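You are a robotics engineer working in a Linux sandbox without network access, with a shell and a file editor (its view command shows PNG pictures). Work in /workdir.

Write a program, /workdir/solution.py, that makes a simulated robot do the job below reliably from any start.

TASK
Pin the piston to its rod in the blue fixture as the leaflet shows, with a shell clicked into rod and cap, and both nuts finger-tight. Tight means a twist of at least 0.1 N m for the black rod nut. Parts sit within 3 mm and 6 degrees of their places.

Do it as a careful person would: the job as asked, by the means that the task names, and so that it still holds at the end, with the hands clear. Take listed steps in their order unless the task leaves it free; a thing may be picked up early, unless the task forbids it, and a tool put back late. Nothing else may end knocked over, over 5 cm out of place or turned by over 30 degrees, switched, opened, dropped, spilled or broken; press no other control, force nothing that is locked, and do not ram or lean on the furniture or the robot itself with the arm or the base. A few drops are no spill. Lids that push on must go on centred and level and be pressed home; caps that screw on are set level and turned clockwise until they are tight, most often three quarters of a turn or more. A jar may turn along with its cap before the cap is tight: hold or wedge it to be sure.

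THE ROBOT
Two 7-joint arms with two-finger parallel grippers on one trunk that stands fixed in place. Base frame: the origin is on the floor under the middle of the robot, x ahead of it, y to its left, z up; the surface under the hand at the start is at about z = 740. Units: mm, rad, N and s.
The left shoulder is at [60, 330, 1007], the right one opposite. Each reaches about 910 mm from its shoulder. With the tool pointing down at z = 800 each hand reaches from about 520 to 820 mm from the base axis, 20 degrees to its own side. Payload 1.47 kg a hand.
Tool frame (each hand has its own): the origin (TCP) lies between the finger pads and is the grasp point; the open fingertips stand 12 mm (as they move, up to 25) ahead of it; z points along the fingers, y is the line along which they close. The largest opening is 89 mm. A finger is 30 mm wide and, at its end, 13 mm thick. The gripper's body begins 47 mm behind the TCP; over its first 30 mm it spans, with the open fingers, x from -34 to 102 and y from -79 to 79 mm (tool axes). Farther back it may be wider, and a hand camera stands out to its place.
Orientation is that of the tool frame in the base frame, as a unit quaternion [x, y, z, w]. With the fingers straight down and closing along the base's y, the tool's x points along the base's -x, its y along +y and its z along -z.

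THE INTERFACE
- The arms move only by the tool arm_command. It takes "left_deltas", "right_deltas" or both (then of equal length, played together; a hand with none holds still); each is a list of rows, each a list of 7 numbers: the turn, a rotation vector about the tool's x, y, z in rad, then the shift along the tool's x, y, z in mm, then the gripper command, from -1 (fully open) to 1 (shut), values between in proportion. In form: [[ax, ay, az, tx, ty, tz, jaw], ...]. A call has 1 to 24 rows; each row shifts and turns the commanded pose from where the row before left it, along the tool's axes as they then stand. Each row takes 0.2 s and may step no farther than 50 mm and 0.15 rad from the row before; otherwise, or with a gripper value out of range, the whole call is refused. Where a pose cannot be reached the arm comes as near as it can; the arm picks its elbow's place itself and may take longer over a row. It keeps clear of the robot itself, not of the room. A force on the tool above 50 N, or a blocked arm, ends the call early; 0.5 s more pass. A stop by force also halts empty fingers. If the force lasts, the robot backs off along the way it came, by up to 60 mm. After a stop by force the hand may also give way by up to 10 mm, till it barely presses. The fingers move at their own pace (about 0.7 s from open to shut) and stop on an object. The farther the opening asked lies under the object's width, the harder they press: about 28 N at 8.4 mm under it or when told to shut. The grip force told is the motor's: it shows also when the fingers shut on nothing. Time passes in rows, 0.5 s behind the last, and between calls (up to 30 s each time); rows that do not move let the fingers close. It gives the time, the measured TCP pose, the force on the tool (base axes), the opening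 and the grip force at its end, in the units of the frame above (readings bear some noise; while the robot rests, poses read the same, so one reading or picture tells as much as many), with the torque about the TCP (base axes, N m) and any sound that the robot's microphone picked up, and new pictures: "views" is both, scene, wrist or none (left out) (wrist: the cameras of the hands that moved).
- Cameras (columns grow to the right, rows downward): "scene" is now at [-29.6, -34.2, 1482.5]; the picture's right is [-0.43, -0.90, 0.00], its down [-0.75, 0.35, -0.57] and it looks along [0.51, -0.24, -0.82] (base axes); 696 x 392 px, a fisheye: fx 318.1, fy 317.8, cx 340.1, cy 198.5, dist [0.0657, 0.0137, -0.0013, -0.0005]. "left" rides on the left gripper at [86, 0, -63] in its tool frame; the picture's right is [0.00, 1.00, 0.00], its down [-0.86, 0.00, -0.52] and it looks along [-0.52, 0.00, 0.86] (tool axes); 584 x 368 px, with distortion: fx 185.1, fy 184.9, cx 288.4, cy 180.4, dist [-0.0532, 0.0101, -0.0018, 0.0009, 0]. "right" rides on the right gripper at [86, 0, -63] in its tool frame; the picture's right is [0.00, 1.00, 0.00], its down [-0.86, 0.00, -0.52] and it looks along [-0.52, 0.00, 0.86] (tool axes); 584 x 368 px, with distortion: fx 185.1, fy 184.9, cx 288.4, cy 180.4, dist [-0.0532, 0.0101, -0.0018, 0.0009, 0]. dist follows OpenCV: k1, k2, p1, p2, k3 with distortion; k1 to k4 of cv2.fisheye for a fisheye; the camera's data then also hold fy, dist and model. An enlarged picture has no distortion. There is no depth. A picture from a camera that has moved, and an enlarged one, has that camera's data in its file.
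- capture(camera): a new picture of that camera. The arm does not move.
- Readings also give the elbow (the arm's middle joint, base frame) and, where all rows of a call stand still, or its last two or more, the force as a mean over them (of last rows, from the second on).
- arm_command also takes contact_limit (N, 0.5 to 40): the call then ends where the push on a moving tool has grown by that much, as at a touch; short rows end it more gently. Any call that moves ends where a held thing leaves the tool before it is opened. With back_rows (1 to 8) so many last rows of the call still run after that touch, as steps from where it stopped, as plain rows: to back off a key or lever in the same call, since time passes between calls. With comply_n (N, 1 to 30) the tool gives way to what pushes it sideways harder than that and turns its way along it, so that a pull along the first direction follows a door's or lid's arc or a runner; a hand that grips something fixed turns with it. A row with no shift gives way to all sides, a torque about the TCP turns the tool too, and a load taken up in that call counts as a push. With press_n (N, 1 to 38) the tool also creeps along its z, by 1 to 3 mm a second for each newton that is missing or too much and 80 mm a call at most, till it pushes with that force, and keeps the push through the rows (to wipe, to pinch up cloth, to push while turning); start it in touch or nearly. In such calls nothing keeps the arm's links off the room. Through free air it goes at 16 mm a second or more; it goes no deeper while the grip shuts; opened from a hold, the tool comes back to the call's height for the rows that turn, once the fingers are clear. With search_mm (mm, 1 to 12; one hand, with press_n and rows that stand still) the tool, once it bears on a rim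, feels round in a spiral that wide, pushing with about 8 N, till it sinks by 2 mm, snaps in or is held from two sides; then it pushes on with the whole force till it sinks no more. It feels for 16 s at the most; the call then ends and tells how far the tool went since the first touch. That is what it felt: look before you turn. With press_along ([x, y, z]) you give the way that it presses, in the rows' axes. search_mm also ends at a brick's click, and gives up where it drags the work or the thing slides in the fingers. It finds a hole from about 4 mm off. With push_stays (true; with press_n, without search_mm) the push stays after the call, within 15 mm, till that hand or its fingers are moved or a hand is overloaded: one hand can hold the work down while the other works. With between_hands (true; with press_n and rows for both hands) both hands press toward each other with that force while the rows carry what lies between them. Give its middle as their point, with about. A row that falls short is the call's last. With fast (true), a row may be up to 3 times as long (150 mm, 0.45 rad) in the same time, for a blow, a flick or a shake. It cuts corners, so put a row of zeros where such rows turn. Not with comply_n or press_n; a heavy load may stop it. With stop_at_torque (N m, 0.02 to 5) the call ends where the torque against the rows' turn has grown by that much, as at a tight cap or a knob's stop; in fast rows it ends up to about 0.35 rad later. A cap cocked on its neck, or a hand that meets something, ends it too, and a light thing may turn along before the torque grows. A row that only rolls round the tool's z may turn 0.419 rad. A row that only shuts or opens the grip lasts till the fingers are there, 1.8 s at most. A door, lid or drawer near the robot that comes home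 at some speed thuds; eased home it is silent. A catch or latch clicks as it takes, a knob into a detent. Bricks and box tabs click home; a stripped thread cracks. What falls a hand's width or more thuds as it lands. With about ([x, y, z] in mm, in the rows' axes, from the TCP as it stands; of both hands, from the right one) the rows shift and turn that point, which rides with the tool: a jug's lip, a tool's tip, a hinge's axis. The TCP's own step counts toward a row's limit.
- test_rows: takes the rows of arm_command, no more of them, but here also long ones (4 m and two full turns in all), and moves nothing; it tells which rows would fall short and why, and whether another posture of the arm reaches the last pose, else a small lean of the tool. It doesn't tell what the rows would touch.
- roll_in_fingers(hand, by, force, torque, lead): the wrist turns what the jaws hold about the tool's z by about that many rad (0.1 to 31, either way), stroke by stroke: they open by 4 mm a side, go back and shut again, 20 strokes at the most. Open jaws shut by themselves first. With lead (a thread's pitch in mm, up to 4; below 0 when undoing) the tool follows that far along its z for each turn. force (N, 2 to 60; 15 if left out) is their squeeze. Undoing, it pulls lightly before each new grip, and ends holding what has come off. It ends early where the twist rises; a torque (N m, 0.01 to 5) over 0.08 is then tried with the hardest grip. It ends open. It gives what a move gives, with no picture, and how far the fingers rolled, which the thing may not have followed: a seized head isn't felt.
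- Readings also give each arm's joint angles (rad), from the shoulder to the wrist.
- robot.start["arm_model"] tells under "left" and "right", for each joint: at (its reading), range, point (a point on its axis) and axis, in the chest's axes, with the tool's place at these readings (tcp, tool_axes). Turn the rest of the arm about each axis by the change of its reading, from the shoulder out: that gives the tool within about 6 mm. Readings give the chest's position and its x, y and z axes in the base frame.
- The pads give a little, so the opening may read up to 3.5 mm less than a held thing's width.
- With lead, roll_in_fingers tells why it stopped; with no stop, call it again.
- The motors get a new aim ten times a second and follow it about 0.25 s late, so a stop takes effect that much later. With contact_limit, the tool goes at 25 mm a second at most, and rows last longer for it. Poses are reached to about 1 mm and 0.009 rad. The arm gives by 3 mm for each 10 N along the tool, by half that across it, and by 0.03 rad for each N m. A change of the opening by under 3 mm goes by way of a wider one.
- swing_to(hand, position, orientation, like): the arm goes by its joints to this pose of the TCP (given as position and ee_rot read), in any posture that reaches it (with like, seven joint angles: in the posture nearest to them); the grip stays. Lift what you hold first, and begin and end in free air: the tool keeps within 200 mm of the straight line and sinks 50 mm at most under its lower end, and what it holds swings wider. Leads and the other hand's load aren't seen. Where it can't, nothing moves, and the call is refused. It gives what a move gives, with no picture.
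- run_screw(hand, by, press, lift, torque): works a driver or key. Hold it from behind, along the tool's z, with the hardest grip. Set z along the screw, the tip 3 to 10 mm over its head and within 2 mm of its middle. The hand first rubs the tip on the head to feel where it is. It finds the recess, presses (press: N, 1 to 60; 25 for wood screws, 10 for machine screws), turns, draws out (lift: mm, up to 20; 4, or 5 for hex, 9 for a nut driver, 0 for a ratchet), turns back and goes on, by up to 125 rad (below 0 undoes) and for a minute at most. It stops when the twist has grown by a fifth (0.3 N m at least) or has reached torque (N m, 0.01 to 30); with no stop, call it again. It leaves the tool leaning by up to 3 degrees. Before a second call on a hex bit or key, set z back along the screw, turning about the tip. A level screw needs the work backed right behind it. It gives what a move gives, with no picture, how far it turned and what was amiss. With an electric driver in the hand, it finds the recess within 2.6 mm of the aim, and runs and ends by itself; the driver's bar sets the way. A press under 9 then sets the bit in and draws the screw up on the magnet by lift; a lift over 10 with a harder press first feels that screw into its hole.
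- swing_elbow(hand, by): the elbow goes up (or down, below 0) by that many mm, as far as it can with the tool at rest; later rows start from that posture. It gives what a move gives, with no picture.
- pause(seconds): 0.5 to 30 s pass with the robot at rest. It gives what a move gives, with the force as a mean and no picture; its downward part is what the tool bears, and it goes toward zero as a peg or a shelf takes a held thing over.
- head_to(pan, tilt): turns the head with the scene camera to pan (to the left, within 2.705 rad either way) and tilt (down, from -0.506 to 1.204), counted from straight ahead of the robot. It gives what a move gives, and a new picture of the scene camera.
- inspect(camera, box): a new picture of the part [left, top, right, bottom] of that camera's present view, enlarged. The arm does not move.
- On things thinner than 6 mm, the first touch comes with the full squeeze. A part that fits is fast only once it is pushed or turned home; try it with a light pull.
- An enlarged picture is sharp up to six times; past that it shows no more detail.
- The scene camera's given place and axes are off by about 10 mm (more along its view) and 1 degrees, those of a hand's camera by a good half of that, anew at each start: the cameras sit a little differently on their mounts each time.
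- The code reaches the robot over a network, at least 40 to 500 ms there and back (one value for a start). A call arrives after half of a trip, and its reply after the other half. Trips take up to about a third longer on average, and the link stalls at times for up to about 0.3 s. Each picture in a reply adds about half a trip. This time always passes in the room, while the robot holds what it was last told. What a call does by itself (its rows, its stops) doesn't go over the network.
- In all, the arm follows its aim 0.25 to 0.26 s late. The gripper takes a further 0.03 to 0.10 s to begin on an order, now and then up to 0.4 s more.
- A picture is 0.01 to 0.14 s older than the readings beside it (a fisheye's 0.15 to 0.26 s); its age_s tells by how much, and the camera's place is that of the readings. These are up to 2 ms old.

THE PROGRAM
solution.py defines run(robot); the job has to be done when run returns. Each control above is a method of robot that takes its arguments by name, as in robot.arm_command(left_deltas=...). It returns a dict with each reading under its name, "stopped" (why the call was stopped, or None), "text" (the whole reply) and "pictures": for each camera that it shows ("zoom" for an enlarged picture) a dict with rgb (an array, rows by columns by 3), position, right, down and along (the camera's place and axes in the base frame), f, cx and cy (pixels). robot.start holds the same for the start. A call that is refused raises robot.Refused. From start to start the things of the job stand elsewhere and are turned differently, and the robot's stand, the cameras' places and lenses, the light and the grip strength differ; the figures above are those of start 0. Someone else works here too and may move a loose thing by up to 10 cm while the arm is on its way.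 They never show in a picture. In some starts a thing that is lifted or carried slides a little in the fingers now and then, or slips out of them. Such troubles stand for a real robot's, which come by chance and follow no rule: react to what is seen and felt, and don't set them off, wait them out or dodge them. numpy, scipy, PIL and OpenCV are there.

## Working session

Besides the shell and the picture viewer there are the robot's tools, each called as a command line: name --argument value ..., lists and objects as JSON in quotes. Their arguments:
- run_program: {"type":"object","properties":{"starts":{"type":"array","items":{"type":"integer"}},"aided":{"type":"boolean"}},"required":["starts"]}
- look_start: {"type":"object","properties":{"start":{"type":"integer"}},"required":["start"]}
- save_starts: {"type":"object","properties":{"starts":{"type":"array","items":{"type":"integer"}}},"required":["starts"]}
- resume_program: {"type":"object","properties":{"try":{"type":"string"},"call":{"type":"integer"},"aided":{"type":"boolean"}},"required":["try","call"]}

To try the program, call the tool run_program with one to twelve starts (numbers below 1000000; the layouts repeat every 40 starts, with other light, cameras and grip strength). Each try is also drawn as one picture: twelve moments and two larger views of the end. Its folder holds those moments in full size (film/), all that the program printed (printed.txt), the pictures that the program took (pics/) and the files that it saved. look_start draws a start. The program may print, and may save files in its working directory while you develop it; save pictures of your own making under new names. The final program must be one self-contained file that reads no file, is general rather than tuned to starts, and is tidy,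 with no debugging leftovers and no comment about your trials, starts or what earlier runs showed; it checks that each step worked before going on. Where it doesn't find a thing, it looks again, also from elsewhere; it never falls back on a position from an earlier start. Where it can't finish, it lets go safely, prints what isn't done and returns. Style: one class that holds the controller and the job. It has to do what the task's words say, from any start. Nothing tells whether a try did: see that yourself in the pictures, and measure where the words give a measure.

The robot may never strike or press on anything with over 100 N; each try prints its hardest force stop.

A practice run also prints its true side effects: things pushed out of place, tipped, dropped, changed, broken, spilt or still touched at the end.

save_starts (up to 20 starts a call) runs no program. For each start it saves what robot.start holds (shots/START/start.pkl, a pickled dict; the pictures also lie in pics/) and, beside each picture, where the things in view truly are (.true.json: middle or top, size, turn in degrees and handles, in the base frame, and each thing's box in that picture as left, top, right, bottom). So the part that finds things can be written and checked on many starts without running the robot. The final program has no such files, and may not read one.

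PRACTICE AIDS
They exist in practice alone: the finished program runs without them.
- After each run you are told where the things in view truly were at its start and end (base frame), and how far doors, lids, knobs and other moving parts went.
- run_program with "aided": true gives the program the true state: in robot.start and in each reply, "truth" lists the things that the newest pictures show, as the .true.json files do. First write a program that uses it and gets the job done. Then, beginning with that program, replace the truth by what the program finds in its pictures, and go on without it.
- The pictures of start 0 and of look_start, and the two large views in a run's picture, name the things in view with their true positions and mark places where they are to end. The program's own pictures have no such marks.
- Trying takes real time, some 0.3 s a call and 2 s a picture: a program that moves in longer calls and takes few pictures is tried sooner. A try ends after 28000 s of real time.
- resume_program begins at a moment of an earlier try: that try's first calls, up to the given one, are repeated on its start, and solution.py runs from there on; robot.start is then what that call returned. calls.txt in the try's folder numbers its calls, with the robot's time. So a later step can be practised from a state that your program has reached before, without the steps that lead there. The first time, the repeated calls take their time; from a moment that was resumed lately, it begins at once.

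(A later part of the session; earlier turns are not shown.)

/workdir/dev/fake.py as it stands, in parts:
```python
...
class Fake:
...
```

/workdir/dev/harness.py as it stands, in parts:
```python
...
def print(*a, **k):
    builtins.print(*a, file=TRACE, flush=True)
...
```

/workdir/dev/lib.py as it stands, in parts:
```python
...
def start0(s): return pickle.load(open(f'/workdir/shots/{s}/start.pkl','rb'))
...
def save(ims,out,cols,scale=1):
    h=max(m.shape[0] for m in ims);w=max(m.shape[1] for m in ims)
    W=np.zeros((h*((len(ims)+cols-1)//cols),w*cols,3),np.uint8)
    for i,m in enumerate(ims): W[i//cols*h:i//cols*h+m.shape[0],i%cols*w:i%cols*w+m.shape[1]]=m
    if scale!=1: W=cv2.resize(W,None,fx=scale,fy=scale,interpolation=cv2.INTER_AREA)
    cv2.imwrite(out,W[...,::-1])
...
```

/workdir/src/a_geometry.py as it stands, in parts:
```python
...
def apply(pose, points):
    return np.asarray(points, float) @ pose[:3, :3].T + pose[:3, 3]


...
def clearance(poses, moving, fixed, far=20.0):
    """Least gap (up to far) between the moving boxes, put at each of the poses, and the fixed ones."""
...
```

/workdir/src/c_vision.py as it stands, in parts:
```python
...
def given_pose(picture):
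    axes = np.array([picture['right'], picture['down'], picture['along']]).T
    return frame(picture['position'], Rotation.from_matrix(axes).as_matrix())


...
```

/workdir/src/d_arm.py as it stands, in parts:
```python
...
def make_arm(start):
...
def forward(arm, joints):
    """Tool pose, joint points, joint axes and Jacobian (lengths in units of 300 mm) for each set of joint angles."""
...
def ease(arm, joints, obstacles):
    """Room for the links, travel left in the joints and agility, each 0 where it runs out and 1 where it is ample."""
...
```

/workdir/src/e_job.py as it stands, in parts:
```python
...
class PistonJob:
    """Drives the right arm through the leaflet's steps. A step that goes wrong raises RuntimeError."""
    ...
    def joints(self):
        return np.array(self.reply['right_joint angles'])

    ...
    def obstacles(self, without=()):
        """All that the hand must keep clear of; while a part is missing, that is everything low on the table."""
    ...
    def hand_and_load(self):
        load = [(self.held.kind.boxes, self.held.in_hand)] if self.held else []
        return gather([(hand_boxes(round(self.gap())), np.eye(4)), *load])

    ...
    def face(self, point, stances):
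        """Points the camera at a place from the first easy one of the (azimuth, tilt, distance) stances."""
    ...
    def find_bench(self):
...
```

run_program --starts '[12,14,18,22,25,35,38,37,10,32]' --aided false

```text
start 12: the program ran to its end; ended at 4 s after 1 calls; force stops 0; side effects: none; picture: runs/009_start12/film.png
truly, at the start (base frame, mm): piston middle [427.0, -462.0, 765.0], turned 67.0 degrees; connecting rod middle [565.0, -141.0, 750.0], turned -90.0 degrees; piston pin middle [410.0, -372.0, 767.0], turned -90.0 degrees; rod cap middle [389.0, -50.0, 754.0], turned 170.0 degrees; bearing shell middle [296.0, -44.0, 750.0], turned -96.0 degrees; bearing shell middle [377.0, -283.0, 750.0], turned -127.0 degrees; black rod nut middle [406.0, -209.0, 745.0], turned -49.0 degrees; black rod nut middle [360.0, -141.0, 745.0], turned 9.0 degrees; air line plug middle [460.0, 28.0, 746.0], turned 90.0 degrees; air line plug middle [420.0, 28.0, 746.0], turned 90.0 degrees; air line plug middle [380.0, 28.0, 746.0], turned 90.0 degrees; air line plug middle [340.0, 28.0, 746.0], turned 90.0 degrees; air line plug middle [300.0, 28.0, 746.0], turned 90.0 degrees; air line chart middle [777.0, 197.0, 953.0], turned -90.0 degrees; piston and rod leaflet middle [779.0, -245.0, 953.0], turned -90.0 degrees
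truly, at the end (base frame, mm): piston middle [427.0, -462.0, 765.0], turned 67.0 degrees; connecting rod middle [565.0, -141.0, 750.0], turned -90.0 degrees; piston pin middle [410.0, -372.0, 767.0], turned -90.0 degrees; rod cap middle [389.0, -50.0, 754.0], turned 170.0 degrees; bearing shell middle [296.0, -44.0, 750.0], turned -96.0 degrees; bearing shell middle [377.0, -283.0, 750.0], turned -127.0 degrees; black rod nut middle [406.0, -209.0, 745.0], turned -49.0 degrees; black rod nut middle [360.0, -141.0, 745.0], turned 9.0 degrees; valve bridge middle [415.0, 530.0, 748.0], turned -86.0 degrees; valve bridge middle [415.0, 580.0, 748.0], turned -94.0 degrees; rocker shaft middle [565.0, 510.0, 753.0], turned -90.0 degrees; black valve spring middle [385.0, 662.0, 761.0], turned 60.0 degrees
Traceback (most recent call last):
  File "solution.py", line 1039, in run
    j.calibrate(); print('correction', d6(j.correction), 'bench', d6(j.bench))
    ~~~~~~~~~~~^^
  File "solution.py", line 956, in calibrate
    if not self.face(apply(self.bench, (0, 0, 70)), stances):
           ~~~~~~~~~^^^^^^^^^^^^^^^^^^^^^^^^^^^^^^^^^^^^^^^^
  File "solution.py", line 899, in face
    self.travel(poses[cost.argmin()], joints[cost.argmin()])
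    ~~~~~~~~~~~^^^^^^^^^^^^^^^^^^^^^^^^^^^^^^^^^^^^^^^^^^^^^
  File "solution.py", line 858, in travel
    raise RuntimeError('no clear way leads there')
RuntimeError: no clear way leads there

start 14: the program ran to its end; ended at 37 s after 23 calls; force stops 0; side effects: none; picture: runs/009_start14/film.png
truly, at the start (base frame, mm): piston middle [597.0, -605.0, 765.0], turned 80.0 degrees; connecting rod middle [551.0, -266.0, 750.0], turned -67.0 degrees; piston pin middle [460.0, -522.0, 767.0], turned -90.0 degrees; rod cap middle [436.0, -414.0, 754.0], turned 86.0 degrees; bearing shell middle [389.0, -252.0, 750.0], turned -80.0 degrees; bearing shell middle [487.0, -415.0, 750.0], turned -58.0 degrees; black rod nut middle [409.0, -171.0, 745.0], turned -166.0 degrees; black rod nut middle [524.0, -365.0, 745.0], turned 20.0 degrees; air line plug middle [390.0, -122.0, 746.0], turned 90.0 degrees; air line plug middle [350.0, -122.0, 746.0], turned 90.0 degrees; air line plug middle [430.0, -122.0, 746.0], turned 90.0 degrees; air line plug middle [470.0, -122.0, 746.0], turned 90.0 degrees; air line plug middle [510.0, -122.0, 746.0], turned 90.0 degrees
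truly, at the end (base frame, mm): piston middle [597.0, -605.0, 765.0], turned 80.0 degrees; connecting rod middle [551.0, -266.0, 750.0], turned -67.0 degrees; piston pin middle [460.0, -522.0, 767.0], turned -90.0 degrees; rod cap middle [436.0, -414.0, 754.0], turned 86.0 degrees; bearing shell middle [389.0, -252.0, 750.0], turned -80.0 degrees; bearing shell middle [487.0, -415.0, 750.0], turned -58.0 degrees; black rod nut middle [409.0, -171.0, 745.0], turned -166.0 degrees; black rod nut middle [524.0, -365.0, 745.0], turned 20.0 degrees; valve bridge middle [465.0, 380.0, 748.0], turned -86.0 degrees; valve bridge middle [465.0, 430.0, 748.0], turned -94.0 degrees; black valve spring middle [435.0, 512.0, 761.0], turned 60.0 degrees; black valve spring middle [435.0, 569.0, 761.0], turned 10.0 degrees; piston and rod leaflet middle [827.0, -404.0, 953.0], turned -88.0 degrees; black valve spring middle [435.0, 626.0, 761.0], turned -40.0 degrees; rocker shaft middle [615.0, 360.0, 753.0], turned -90.0 degrees; air line plug middle [470.0, -122.0, 746.0], turned 90.0 degrees

start 18: the program ran to its end; ended at 33 s after 23 calls; force stops 0; side effects: none; picture: runs/009_start18/film.png
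truly, at the start (base frame, mm): piston middle [512.0, -283.0, 765.0], turned 159.0 degrees; connecting rod middle [651.0, -114.0, 750.0], turned -75.0 degrees; piston pin middle [510.0, -372.0, 767.0], turned -90.0 degrees; rod cap middle [654.0, -388.0, 754.0], turned 29.0 degrees; bearing shell middle [470.0, -162.0, 750.0], turned -106.0 degrees; bearing shell middle [397.0, -99.0, 750.0], turned -74.0 degrees; black rod nut middle [569.0, -211.0, 745.0], turned -1.0 degrees; black rod nut middle [630.0, -8.0, 745.0], turned 98.0 degrees; air line plug middle [480.0, 28.0, 746.0], turned 90.0 degrees; air line plug middle [440.0, 28.0, 746.0], turned 90.0 degrees; air line plug middle [520.0, 28.0, 746.0], turned 90.0 degrees; air line plug middle [400.0, 28.0, 746.0], turned 90.0 degrees; air line plug middle [560.0, 28.0, 746.0], turned 90.0 degrees
truly, at the end (base frame, mm): piston middle [512.0, -283.0, 765.0], turned 159.0 degrees; connecting rod middle [651.0, -114.0, 750.0], turned -75.0 degrees; piston pin middle [510.0, -372.0, 767.0], turned -90.0 degrees; rod cap middle [654.0, -388.0, 754.0], turned 29.0 degrees; bearing shell middle [470.0, -162.0, 750.0], turned -106.0 degrees; bearing shell middle [397.0, -99.0, 750.0], turned -74.0 degrees; black rod nut middle [569.0, -211.0, 745.0], turned -1.0 degrees; black rod nut middle [630.0, -8.0, 745.0], turned 98.0 degrees; piston and rod leaflet middle [884.0, -267.0, 953.0], turned -91.0 degrees; valve bridge middle [515.0, 530.0, 748.0], turned -86.0 degrees; valve bridge middle [515.0, 580.0, 748.0], turned -94.0 degrees; air line plug middle [520.0, 28.0, 746.0], turned 90.0 degrees; air line plug middle [480.0, 28.0, 746.0], turned 90.0 degrees; air line plug middle [560.0, 28.0, 746.0],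 turned 90.0 degrees; air line plug middle [440.0, 28.0, 746.0], turned 90.0 degrees

start 22: the program ran to its end; ended at 4 s after 1 calls; force stops 0; side effects: none; picture: runs/009_start22/film.png
truly, at the start (base frame, mm): piston middle [438.0, -270.0, 765.0], turned 36.0 degrees; connecting rod middle [504.0, -114.0, 750.0], turned -100.0 degrees; piston pin middle [460.0, -372.0, 767.0], turned -90.0 degrees; rod cap middle [577.0, 2.0, 754.0], turned 35.0 degrees; bearing shell middle [325.0, -164.0, 750.0], turned -90.0 degrees; bearing shell middle [376.0, -157.0, 750.0], turned -80.0 degrees; black rod nut middle [613.0, -197.0, 745.0], turned 112.0 degrees; black rod nut middle [363.0, -393.0, 745.0], turned 144.0 degrees; air line plug middle [390.0, 28.0, 746.0], turned 90.0 degrees; air line plug middle [430.0, 28.0, 746.0], turned 90.0 degrees; air line plug middle [350.0, 28.0, 746.0], turned 90.0 degrees; air line plug middle [470.0, 28.0, 746.0], turned 90.0 degrees; air line plug middle [510.0, 28.0, 746.0], turned 90.0 degrees
truly, at the end (base frame, mm): piston middle [438.0, -270.0, 765.0], turned 36.0 degrees; connecting rod middle [504.0, -114.0, 750.0], turned -100.0 degrees; piston pin middle [460.0, -372.0, 767.0], turned -90.0 degrees; rod cap middle [577.0, 2.0, 754.0], turned 35.0 degrees; bearing shell middle [325.0, -164.0, 750.0], turned -90.0 degrees; bearing shell middle [376.0, -157.0, 750.0], turned -80.0 degrees; black rod nut middle [613.0, -197.0, 745.0], turned 112.0 degrees; black rod nut middle [363.0, -393.0, 745.0], turned 144.0 degrees; valve bridge middle [465.0, 530.0, 748.0], turned -86.0 degrees; valve bridge middle [465.0, 580.0, 748.0], turned -94.0 degrees; black valve spring middle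 [435.0, 662.0, 761.0], turned 60.0 degrees; rocker shaft middle [615.0, 510.0, 753.0], turned -90.0 degrees
Traceback (most recent call last):
  File "solution.py", line 1039, in run
    j.calibrate(); print('correction', d6(j.correction), 'bench', d6(j.bench))
    ~~~~~~~~~~~^^
  File "solution.py", line 956, in calibrate
    if not self.face(apply(self.bench, (0, 0, 70)), stances):
           ~~~~~~~~~^^^^^^^^^^^^^^^^^^^^^^^^^^^^^^^^^^^^^^^^
  File "solution.py", line 899, in face
    self.travel(poses[cost.argmin()], joints[cost.argmin()])
    ~~~~~~~~~~~^^^^^^^^^^^^^^^^^^^^^^^^^^^^^^^^^^^^^^^^^^^^^
  File "solution.py", line 858, in travel
    raise RuntimeError('no clear way leads there')
RuntimeError: no clear way leads there

start 25: the program ran to its end; ended at 4 s after 1 calls; force stops 0; side effects: none; picture: runs/009_start25/film.png
truly, at the start (base frame, mm): piston middle [468.0, -294.0, 765.0], turned -51.0 degrees; connecting rod middle [629.0, -169.0, 750.0], turned -92.0 degrees; piston pin middle [510.0, -372.0, 767.0], turned -90.0 degrees; rod cap middle [643.0, -19.0, 754.0], turned 148.0 degrees; bearing shell middle [478.0, -108.0, 750.0], turned -63.0 degrees; bearing shell middle [418.0, -91.0, 750.0], turned -83.0 degrees; black rod nut middle [473.0, -165.0, 745.0], turned -64.0 degrees; black rod nut middle [634.0, -403.0, 745.0], turned -15.0 degrees; air line plug middle [400.0, 28.0, 746.0], turned 90.0 degrees; air line plug middle [440.0, 28.0, 746.0], turned 90.0 degrees; air line plug middle [480.0, 28.0, 746.0], turned 90.0 degrees; air line plug middle [520.0, 28.0, 746.0], turned 90.0 degrees; air line plug middle [560.0, 28.0, 746.0], turned 90.0 degrees
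truly, at the end (base frame, mm): piston middle [468.0, -294.0, 765.0], turned -51.0 degrees; connecting rod middle [629.0, -169.0, 750.0], turned -92.0 degrees; piston pin middle [510.0, -372.0, 767.0], turned -90.0 degrees; rod cap middle [643.0, -19.0, 754.0], turned 148.0 degrees; bearing shell middle [478.0, -108.0, 750.0], turned -63.0 degrees; bearing shell middle [418.0, -91.0, 750.0], turned -83.0 degrees; black rod nut middle [473.0, -165.0, 745.0], turned -64.0 degrees; black rod nut middle [634.0, -403.0, 745.0], turned -15.0 degrees; valve bridge middle [515.0, 530.0, 748.0], turned -86.0 degrees; valve bridge middle [515.0, 580.0, 748.0], turned -94.0 degrees
Traceback (most recent call last):
  File "solution.py", line 1039, in run
    j.calibrate(); print('correction', d6(j.correction), 'bench', d6(j.bench))
    ~~~~~~~~~~~^^
  File "solution.py", line 956, in calibrate
    if not self.face(apply(self.bench, (0, 0, 70)), stances):
           ~~~~~~~~~^^^^^^^^^^^^^^^^^^^^^^^^^^^^^^^^^^^^^^^^
  File "solution.py", line 899, in face
    self.travel(poses[cost.argmin()], joints[cost.argmin()])
    ~~~~~~~~~~~^^^^^^^^^^^^^^^^^^^^^^^^^^^^^^^^^^^^^^^^^^^^^
  File "solution.py", line 858, in travel
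    raise RuntimeError('no clear way leads there')
RuntimeError: no clear way leads there

start 35: the program ran to its end; ended at 4 s after 1 calls; force stops 0; side effects: none; picture: runs/009_start35/film.png
truly, at the start (base frame, mm): piston middle [564.0, -214.0, 766.0], turned -111.0 degrees; connecting rod middle [635.0, -107.0, 750.0], turned -91.0 degrees; piston pin middle [510.0, -371.0, 767.0], turned -90.0 degrees; rod cap middle [587.0, -31.0, 754.0], turned -1.0 degrees; bearing shell middle [498.0, -93.0, 750.0], turned -113.0 degrees; bearing shell middle [488.0, -300.0, 750.0], turned -116.0 degrees; black rod nut middle [584.0, -383.0, 745.0], turned -86.0 degrees; black rod nut middle [427.0, -196.0, 745.0], turned -72.0 degrees; air line plug middle [480.0, 28.0, 746.0], turned 90.0 degrees; air line plug middle [440.0, 28.0, 746.0], turned 90.0 degrees; air line plug middle [520.0, 28.0, 746.0], turned 90.0 degrees; air line plug middle [400.0, 28.0, 746.0], turned 90.0 degrees; air line plug middle [560.0, 28.0, 746.0], turned 90.0 degrees
truly, at the end (base frame, mm): piston middle [564.0, -214.0, 766.0], turned -111.0 degrees; connecting rod middle [635.0, -107.0, 750.0], turned -91.0 degrees; piston pin middle [510.0, -371.0, 767.0], turned -90.0 degrees; rod cap middle [587.0, -31.0, 754.0], turned -1.0 degrees; bearing shell middle [498.0, -93.0, 750.0], turned -113.0 degrees; bearing shell middle [488.0, -300.0, 750.0], turned -116.0 degrees; black rod nut middle [584.0, -383.0, 745.0], turned -86.0 degrees; black rod nut middle [427.0, -196.0, 745.0], turned -72.0 degrees; valve bridge middle [515.0, 530.0, 748.0], turned -86.0 degrees; valve bridge middle [515.0, 580.0, 748.0], turned -94.0 degrees
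Traceback (most recent call last):
  File "solution.py", line 1039, in run
    j.calibrate(); print('correction', d6(j.correction), 'bench', d6(j.bench))
    ~~~~~~~~~~~^^
  File "solution.py", line 956, in calibrate
    if not self.face(apply(self.bench, (0, 0, 70)), stances):
           ~~~~~~~~~^^^^^^^^^^^^^^^^^^^^^^^^^^^^^^^^^^^^^^^^
  File "solution.py", line 899, in face
    self.travel(poses[cost.argmin()], joints[cost.argmin()])
    ~~~~~~~~~~~^^^^^^^^^^^^^^^^^^^^^^^^^^^^^^^^^^^^^^^^^^^^^
  File "solution.py", line 858, in travel
    raise RuntimeError('no clear way leads there')
RuntimeError: no clear way leads there

start 38: the program ran to its end; ended at 35 s after 25 calls; force stops 0; side effects: none; picture: runs/009_start38/film.png
truly, at the start (base frame, mm): piston middle [461.0, -433.0, 765.0], turned 84.0 degrees; connecting rod middle [662.0, -100.0, 750.0], turned -109.0 degrees; piston pin middle [560.0, -372.0, 767.0], turned -90.0 degrees; rod cap middle [452.0, -16.0, 754.0], turned -176.0 degrees; bearing shell middle [453.0, -111.0, 750.0], turned -96.0 degrees; bearing shell middle [530.0, -303.0, 750.0], turned -115.0 degrees; black rod nut middle [479.0, -329.0, 745.0], turned 166.0 degrees; black rod nut middle [468.0, -266.0, 745.0], turned 161.0 degrees; air line plug middle [450.0, 28.0, 746.0], turned 90.0 degrees; air line plug middle [490.0, 28.0, 746.0], turned 90.0 degrees; air line plug middle [530.0, 28.0, 746.0], turned 90.0 degrees; air line plug middle [570.0, 28.0, 746.0], turned 90.0 degrees
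truly, at the end (base frame, mm): piston middle [461.0, -433.0, 765.0], turned 84.0 degrees; connecting rod middle [662.0, -100.0, 750.0], turned -109.0 degrees; piston pin middle [560.0, -372.0, 767.0], turned -90.0 degrees; rod cap middle [452.0, -16.0, 754.0], turned -176.0 degrees; bearing shell middle [453.0, -111.0, 750.0], turned -96.0 degrees; bearing shell middle [530.0, -303.0, 750.0], turned -115.0 degrees; black rod nut middle [479.0, -329.0, 745.0], turned 166.0 degrees; black rod nut middle [468.0, -266.0, 745.0], turned 161.0 degrees; piston and rod leaflet middle [929.0, -266.0, 953.0], turned -88.0 degrees; valve bridge middle [565.0, 530.0, 748.0], turned -86.0 degrees; air line plug middle [570.0, 28.0, 746.0], turned 90.0 degrees; air line plug middle [530.0, 28.0, 746.0], turned 90.0 degrees; air line plug middle [610.0, 28.0, 746.0], turned 90.0 degrees; air line plug middle [490.0, 28.0, 746.0], turned 90.0 degrees; valve bridge middle [565.0, 580.0, 748.0], turned -94.0 degrees

start 37: the program ran to its end; ended at 34 s after 23 calls; force stops 0; side effects: none; picture: runs/009_start37/film.png
truly, at the start (base frame, mm): piston middle [485.0, -283.0, 765.0], turned -103.0 degrees; connecting rod middle [645.0, -157.0, 750.0], turned -96.0 degrees; piston pin middle [510.0, -372.0, 767.0], turned -90.0 degrees; rod cap middle [497.0, -161.0, 754.0], turned 58.0 degrees; bearing shell middle [515.0, -44.0, 750.0], turned -85.0 degrees; bearing shell middle [410.0, -152.0, 750.0], turned -86.0 degrees; black rod nut middle [709.0, -80.0, 745.0], turned -3.0 degrees; black rod nut middle [692.0, -406.0, 745.0], turned -81.0 degrees; air line plug middle [400.0, 28.0, 746.0], turned 90.0 degrees; air line plug middle [440.0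, 28.0, 746.0], turned 90.0 degrees; air line plug middle [480.0, 28.0, 746.0], turned 90.0 degrees; air line plug middle [520.0, 28.0, 746.0], turned 90.0 degrees; air line plug middle [560.0, 28.0, 746.0], turned 90.0 degrees
truly, at the end (base frame, mm): piston middle [485.0, -283.0, 765.0], turned -103.0 degrees; connecting rod middle [645.0, -157.0, 750.0], turned -96.0 degrees; piston pin middle [510.0, -372.0, 767.0], turned -90.0 degrees; rod cap middle [497.0, -161.0, 754.0], turned 58.0 degrees; bearing shell middle [515.0, -44.0, 750.0], turned -85.0 degrees; bearing shell middle [410.0, -152.0, 750.0], turned -86.0 degrees; black rod nut middle [709.0, -80.0, 745.0], turned -3.0 degrees; black rod nut middle [692.0, -406.0, 745.0], turned -81.0 degrees; piston and rod leaflet middle [877.0, -256.0, 953.0], turned -90.0 degrees; valve bridge middle [515.0, 530.0, 748.0], turned -86.0 degrees; valve bridge middle [515.0, 580.0, 748.0], turned -94.0 degrees; air line plug middle [520.0, 28.0, 746.0], turned 90.0 degrees; air line plug middle [480.0, 28.0, 746.0], turned 90.0 degrees; air line plug middle [560.0, 28.0, 746.0], turned 90.0 degrees; air line plug middle [440.0, 28.0, 746.0], turned 90.0 degrees; air line plug middle [400.0, 28.0, 746.0], turned 90.0 degrees

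start 10: the program ran to its end; ended at 4 s after 1 calls; force stops 0; side effects: none; picture: runs/009_start10/film.png
truly, at the start (base frame, mm): piston middle [527.0, -210.0, 765.0], turned 86.0 degrees; connecting rod middle [727.0, -109.0, 750.0], turned -88.0 degrees; piston pin middle [560.0, -372.0, 767.0], turned -90.0 degrees; rod cap middle [519.0, -113.0, 754.0], turned -73.0 degrees; bearing shell middle [450.0, -109.0, 750.0], turned -89.0 degrees; bearing shell middle [478.0, -299.0, 750.0], turned -70.0 degrees; black rod nut middle [497.0, -373.0, 745.0], turned 146.0 degrees; black rod nut middle [670.0, -361.0, 745.0], turned 89.0 degrees; air line plug middle [450.0, 28.0, 746.0], turned 90.0 degrees; air line plug middle [490.0, 28.0, 746.0], turned 90.0 degrees; air line plug middle [530.0, 28.0, 746.0], turned 90.0 degrees; air line plug middle [570.0, 28.0, 746.0], turned 90.0 degrees; air line plug middle [610.0, 28.0, 746.0], turned 90.0 degrees
truly, at the end (base frame, mm): piston middle [527.0, -210.0, 765.0], turned 86.0 degrees; connecting rod middle [727.0, -109.0, 750.0], turned -88.0 degrees; piston pin middle [560.0, -372.0, 767.0], turned -90.0 degrees; rod cap middle [519.0, -113.0, 754.0], turned -73.0 degrees; bearing shell middle [450.0, -109.0, 750.0], turned -89.0 degrees; bearing shell middle [478.0, -299.0, 750.0], turned -70.0 degrees; black rod nut middle [497.0, -373.0, 745.0], turned 146.0 degrees; black rod nut middle [670.0, -361.0, 745.0], turned 89.0 degrees; valve bridge middle [565.0, 530.0, 748.0], turned -86.0 degrees; valve bridge middle [565.0, 580.0, 748.0], turned -94.0 degrees
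Traceback (most recent call last):
  File "solution.py", line 1039, in run
    j.calibrate(); print('correction', d6(j.correction), 'bench', d6(j.bench))
    ~~~~~~~~~~~^^
  File "solution.py", line 956, in calibrate
    if not self.face(apply(self.bench, (0, 0, 70)), stances):
           ~~~~~~~~~^^^^^^^^^^^^^^^^^^^^^^^^^^^^^^^^^^^^^^^^
  File "solution.py", line 899, in face
    self.travel(poses[cost.argmin()], joints[cost.argmin()])
    ~~~~~~~~~~~^^^^^^^^^^^^^^^^^^^^^^^^^^^^^^^^^^^^^^^^^^^^^
  File "solution.py", line 858, in travel
    raise RuntimeError('no clear way leads there')
RuntimeError: no clear way leads there

start 32: the program ran to its end; ended at 8 s after 2 calls; force stops 0; side effects: none; picture: runs/009_start32/film.png
truly, at the start (base frame, mm): piston middle [400.0, -367.0, 765.0], turned -125.0 degrees; connecting rod middle [532.0, -188.0, 750.0], turned -73.0 degrees; piston pin middle [410.0, -472.0, 767.0], turned -90.0 degrees; rod cap middle [418.0, -539.0, 754.0], turned -7.0 degrees; bearing shell middle [348.0, -188.0, 750.0], turned -76.0 degrees; bearing shell middle [294.0, -205.0, 750.0], turned -109.0 degrees; black rod nut middle [321.0, -529.0, 745.0], turned -142.0 degrees; black rod nut middle [381.0, -247.0, 745.0], turned -114.0 degrees; air line plug middle [380.0, -72.0, 746.0], turned 90.0 degrees; air line plug middle [420.0, -72.0, 746.0], turned 90.0 degrees; air line plug middle [340.0, -72.0, 746.0], turned 90.0 degrees; air line plug middle [460.0, -72.0, 746.0], turned 90.0 degrees; air line plug middle [300.0, -72.0, 746.0], turned 90.0 degrees; air line chart middle [777.0, 97.0, 953.0], turned -90.0 degrees
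truly, at the end (base frame, mm): piston middle [400.0, -367.0, 765.0], turned -125.0 degrees; connecting rod middle [532.0, -188.0, 750.0], turned -73.0 degrees; piston pin middle [410.0, -472.0, 767.0], turned -90.0 degrees; rod cap middle [418.0, -539.0, 754.0], turned -7.0 degrees; bearing shell middle [348.0, -188.0, 750.0], turned -76.0 degrees; bearing shell middle [294.0, -205.0, 750.0], turned -109.0 degrees; black rod nut middle [321.0, -529.0, 745.0], turned -142.0 degrees; black rod nut middle [381.0, -247.0, 745.0], turned -114.0 degrees; piston and rod leaflet middle [780.0, -368.0, 953.0], turned -90.0 degrees; valve bridge middle [415.0, 430.0, 748.0], turned -86.0 degrees; valve bridge middle [415.0, 480.0, 748.0], turned -94.0 degrees; black valve spring middle [385.0, 562.0, 761.0], turned 60.0 degrees; rocker shaft middle [565.0, 410.0, 753.0], turned -90.0 degrees
Traceback (most recent call last):
  File "solution.py", line 1039, in run
    j.calibrate(); print('correction', d6(j.correction), 'bench', d6(j.bench))
    ~~~~~~~~~~~^^
  File "solution.py", line 956, in calibrate
    if not self.face(apply(self.bench, (0, 0, 70)), stances):
           ~~~~~~~~~^^^^^^^^^^^^^^^^^^^^^^^^^^^^^^^^^^^^^^^^
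  File "solution.py", line 899, in face
    self.travel(poses[cost.argmin()], joints[cost.argmin()])
    ~~~~~~~~~~~^^^^^^^^^^^^^^^^^^^^^^^^^^^^^^^^^^^^^^^^^^^^^
  File "solution.py", line 866, in travel
    self.swing(pose, like)
    ~~~~~~~~~~^^^^^^^^^^^^
  File "solution.py", line 804, in swing
    raise RuntimeError(f'a swing was stopped: {stopped}')
RuntimeError: a swing was stopped: stopped (right hand): the arm was blocked (forearm on something outside); the commanded pose is now the measured one
```

```bash
cd /workdir && cat runs/009_start32/trace.txt | cut -c1-330 | head; cat > /tmp/t3.py <<'E'
exec(open('/workdir/dev/fake.py').read())
for n in [32,12,22,25,35,10]:
    r=Fake(n); j=PistonJob(r); j.find_bench(); q=j.joints(); fx=j.obstacles()
    T,P,A,_=forward(j.arm,q[None]); print(n,q,ease(j.arm,q[None],fx).T,'bench',j.bench[:2,3],'elbow',P[0,3],'wrist',P[0,4],clearance(T,j.hand_and_load(),fx))
    if n==32:
        sw=j.swing
        def s(T,q): print('swing',q,T[:3,3]); qq=np.linspace(j.joints(),q,9); _,P,A,_=forward(j.arm,qq); print(np.c_[P[:,3],P[:,4],ease(j.arm,qq,fx).T]); sw(T,q)
        j.swing=s
        j.face(apply(j.bench,(0,0,70)),[(0,45+m,d) for m in (0,-10,10) for d in (260,310)])
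E
python3 /tmp/t3.py
```

```text
wall clock 08:07:51
mat [ 535. -372.  740.]
  [1] t3 arm_c n10  at [-232.   -56.6  340.5] F[ 0.  -0.3 -0.6] M[ 0.02 -0.03  0.01] gap 88.8  
  [2] t8 swing n0  at [-64.2 -27.7 328. ] F[-0.3  1.3  0.1] M[ 0.   -0.01 -0.02] gap 88.8 dq 0.13 q [ 0.64 -0.83 -0.67  2.5  -0.73  0.84  0.59] the right forearm leant on something, up to 27 N | stops so far: 1 | stopped (right hand): the arm was blocked (forearm on something outside); the commanded pose is now the measured one
Traceback (most recent call last):
  File "solution.py", line 1039, in run
    j.calibrate(); print('correction', d6(j.correction), 'bench', d6(j.bench))
    ~~~~~~~~~~~^^
  File "solution.py", line 956, in calibrate
    if not self.face(apply(self.bench, (0, 0, 70)), stances):
32 [-1.01 -0.82  0.38  2.33  0.28  1.6   2.41] [[0.68 1.17 2.81]] bench [ 535. -372.] elbow [ -20.81 -165.82 1241.75] wrist [ 245.98 -377.64 1327.11] [20.]
swing [ 0.77 -0.84 -0.74  2.51 -0.82  0.8   0.49] [ 483.6 -372.  1060. ]
[[ -20.81 -165.82 1241.75  245.98 -377.64 1327.11    0.68    1.17    2.81]
 [ -59.29 -193.25 1242.92  226.12 -377.98 1330.92    1.29    1.54    2.81]
 [ -90.15 -229.14 1243.37  212.4  -385.16 1329.63    2.09    1.48    2.79]
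 [-111.57 -271.46 1243.07  206.67 -396.43 1323.26    2.38    1.43    2.75]
 [-122.26 -317.81 1242.    209.7  -408.58 1311.94    2.45    1.38    2.7 ]
 [-121.54 -365.53 1240.18  221.14 -418.35 1295.93    2.35    1.33    2.64]
 [-109.41 -411.88 1237.63  239.54 -422.79 1275.58    2.1     1.28    2.55]
 [ -86.52 -454.2  1234.38  262.54 -419.66 1251.34    1.25    1.23    2.44]
 [ -54.14 -490.08 1230.48  287.15 -407.64 1223.74    0.53    1.18    2.29]]
12 [-1.11 -0.57  0.58  1.93  0.3   1.69  2.58] [[0.6  0.79 2.19]] bench [ 555. -268.] elbow [  31.99 -209.62 1277.77] wrist [ 323.56 -367.17 1393.78] [4.09]
22 [-1.09 -0.55  0.61  2.01  0.31  1.6   2.6 ] [[0.65 0.74 2.19]] bench [ 603. -268.] elbow [  32.38 -212.04 1278.77] wrist [ 336.17 -366.76 1362.86] [6.03]
25 [-1.05 -0.9   0.49  2.42  0.38  1.56  2.41] [[0.2  1.17 2.8 ]] bench [ 639. -268.] elbow [ -17.74 -143.91 1226.12] wrist [ 256.12 -352.62 1295.08] [8.68]
35 [-1.19 -0.46  0.79  2.11  0.32  1.38  2.62] [[0.38 0.7  1.91]] bench [ 651. -268.] elbow [  58.99 -227.02 1286.32] wrist [ 374.86 -380.19 1292.99] [-6.03]
10 [-1.1  -0.7   0.53  2.13  0.33  1.63  2.48] [[0.43 1.01 2.5 ]] bench [ 695. -268.] elbow [  14.4  -181.85 1260.98] wrist [ 296.24 -369.07 1354.62] [-3.49]
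```

View /workdir/runs/009_start32/film.png

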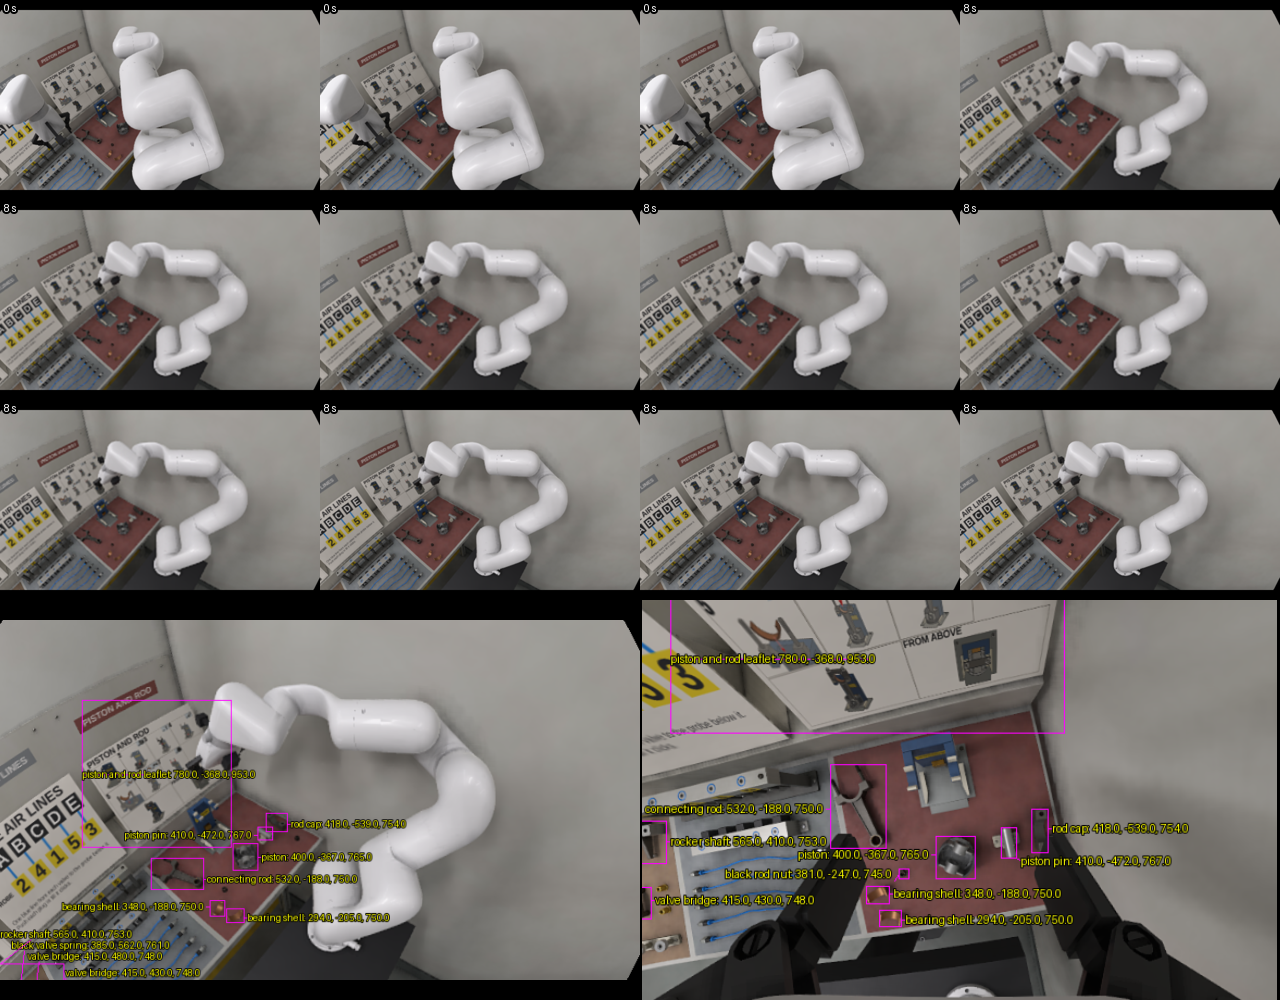

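```bash
cd /workdir && cat > dev/armview.py <<'E'
exec(open('/workdir/dev/fake.py').read())
def fish(pic,P):
    C=given_pose(pic); L=apply(inv(C),P); r=np.hypot(L[:,0],L[:,1]); t=np.arctan2(r,L[:,2]); d=pic['dist']
    k=t*(1+d[0]*t**2+d[1]*t**4+d[2]*t**6+d[3]*t**8)/r
    return np.c_[L[:,0]*k*pic['f']+pic['cx'],L[:,1]*k*pic['f']+pic['cy']]
def overlay(pic,rgb,S,R):
    im=cv2.resize(rgb,None,fx=1.3,fy=1.3)
    for c,r in zip(S,R):
        d=c-pic['position']; D=norm(d); d/=D; a=np.cross(d,[0,1,0]); a/=norm(a); b=np.cross(d,a); t=np.linspace(0,6.28,40)[:,None]
        u=fish(pic,c+(a*np.cos(t)+b*np.sin(t))*r/np.sqrt(max(1-(r/D)**2,.05)))*1.3
        cv2.polylines(im,[u.astype(np.int32)],True,(0,200,0),1)
    return im
def spheres(arm,q):
    T,P,A,_=forward(arm,np.array([q])); P=P[0];A=A[0]
    S=[P[3],P[3]+68*A[3],P[4]-340*A[4]+20*A[3],P[4]-270*A[4],P[4]-190*A[4],P[4]-110*A[4]+20*A[5],P[4]-40*A[4]+60*A[5],P[4],P[4]+55*A[5],P[6]-97*A[6],P[6]-35*A[6]]
    return np.array(S),[60,55,55,55,55,50,45,55,50,50,45],A
ims=[]
d=start0(32); arm=make_arm(d); q=[0.64,-0.83,-0.67,2.5,-0.73,0.84,0.59]
S,R,A=spheres(arm,q); print(S[:,1]+598.5,A[3],A[5])
f=sorted(glob.glob('runs/009_start32/film/*'))[-1]; rgb=cv2.imread(f)[...,::-1].copy(); print(f,rgb.shape)
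ims.append(overlay(d['pictures']['scene'],cv2.resize(rgb,(696,392)),S,R))
for n in [14,30,35]:
    d=start0(n); arm=make_arm(d); S,R,A=spheres(arm,d['right_joint angles']); im=overlay(d['pictures']['scene'],d['pictures']['scene']['rgb'],S,R)
    ims.append(im)
save(ims,'/tmp/m1.png',2)
E
python3 dev/armview.py
```

```text
[129.75 189.52 116.24 115.73 135.25 173.33 227.54 181.6  232.65 209.61 206.74] [-0.13  0.88  0.46] [-0.29  0.93 -0.24]
runs/009_start32/film/11_8s.png (400, 640, 3)
```

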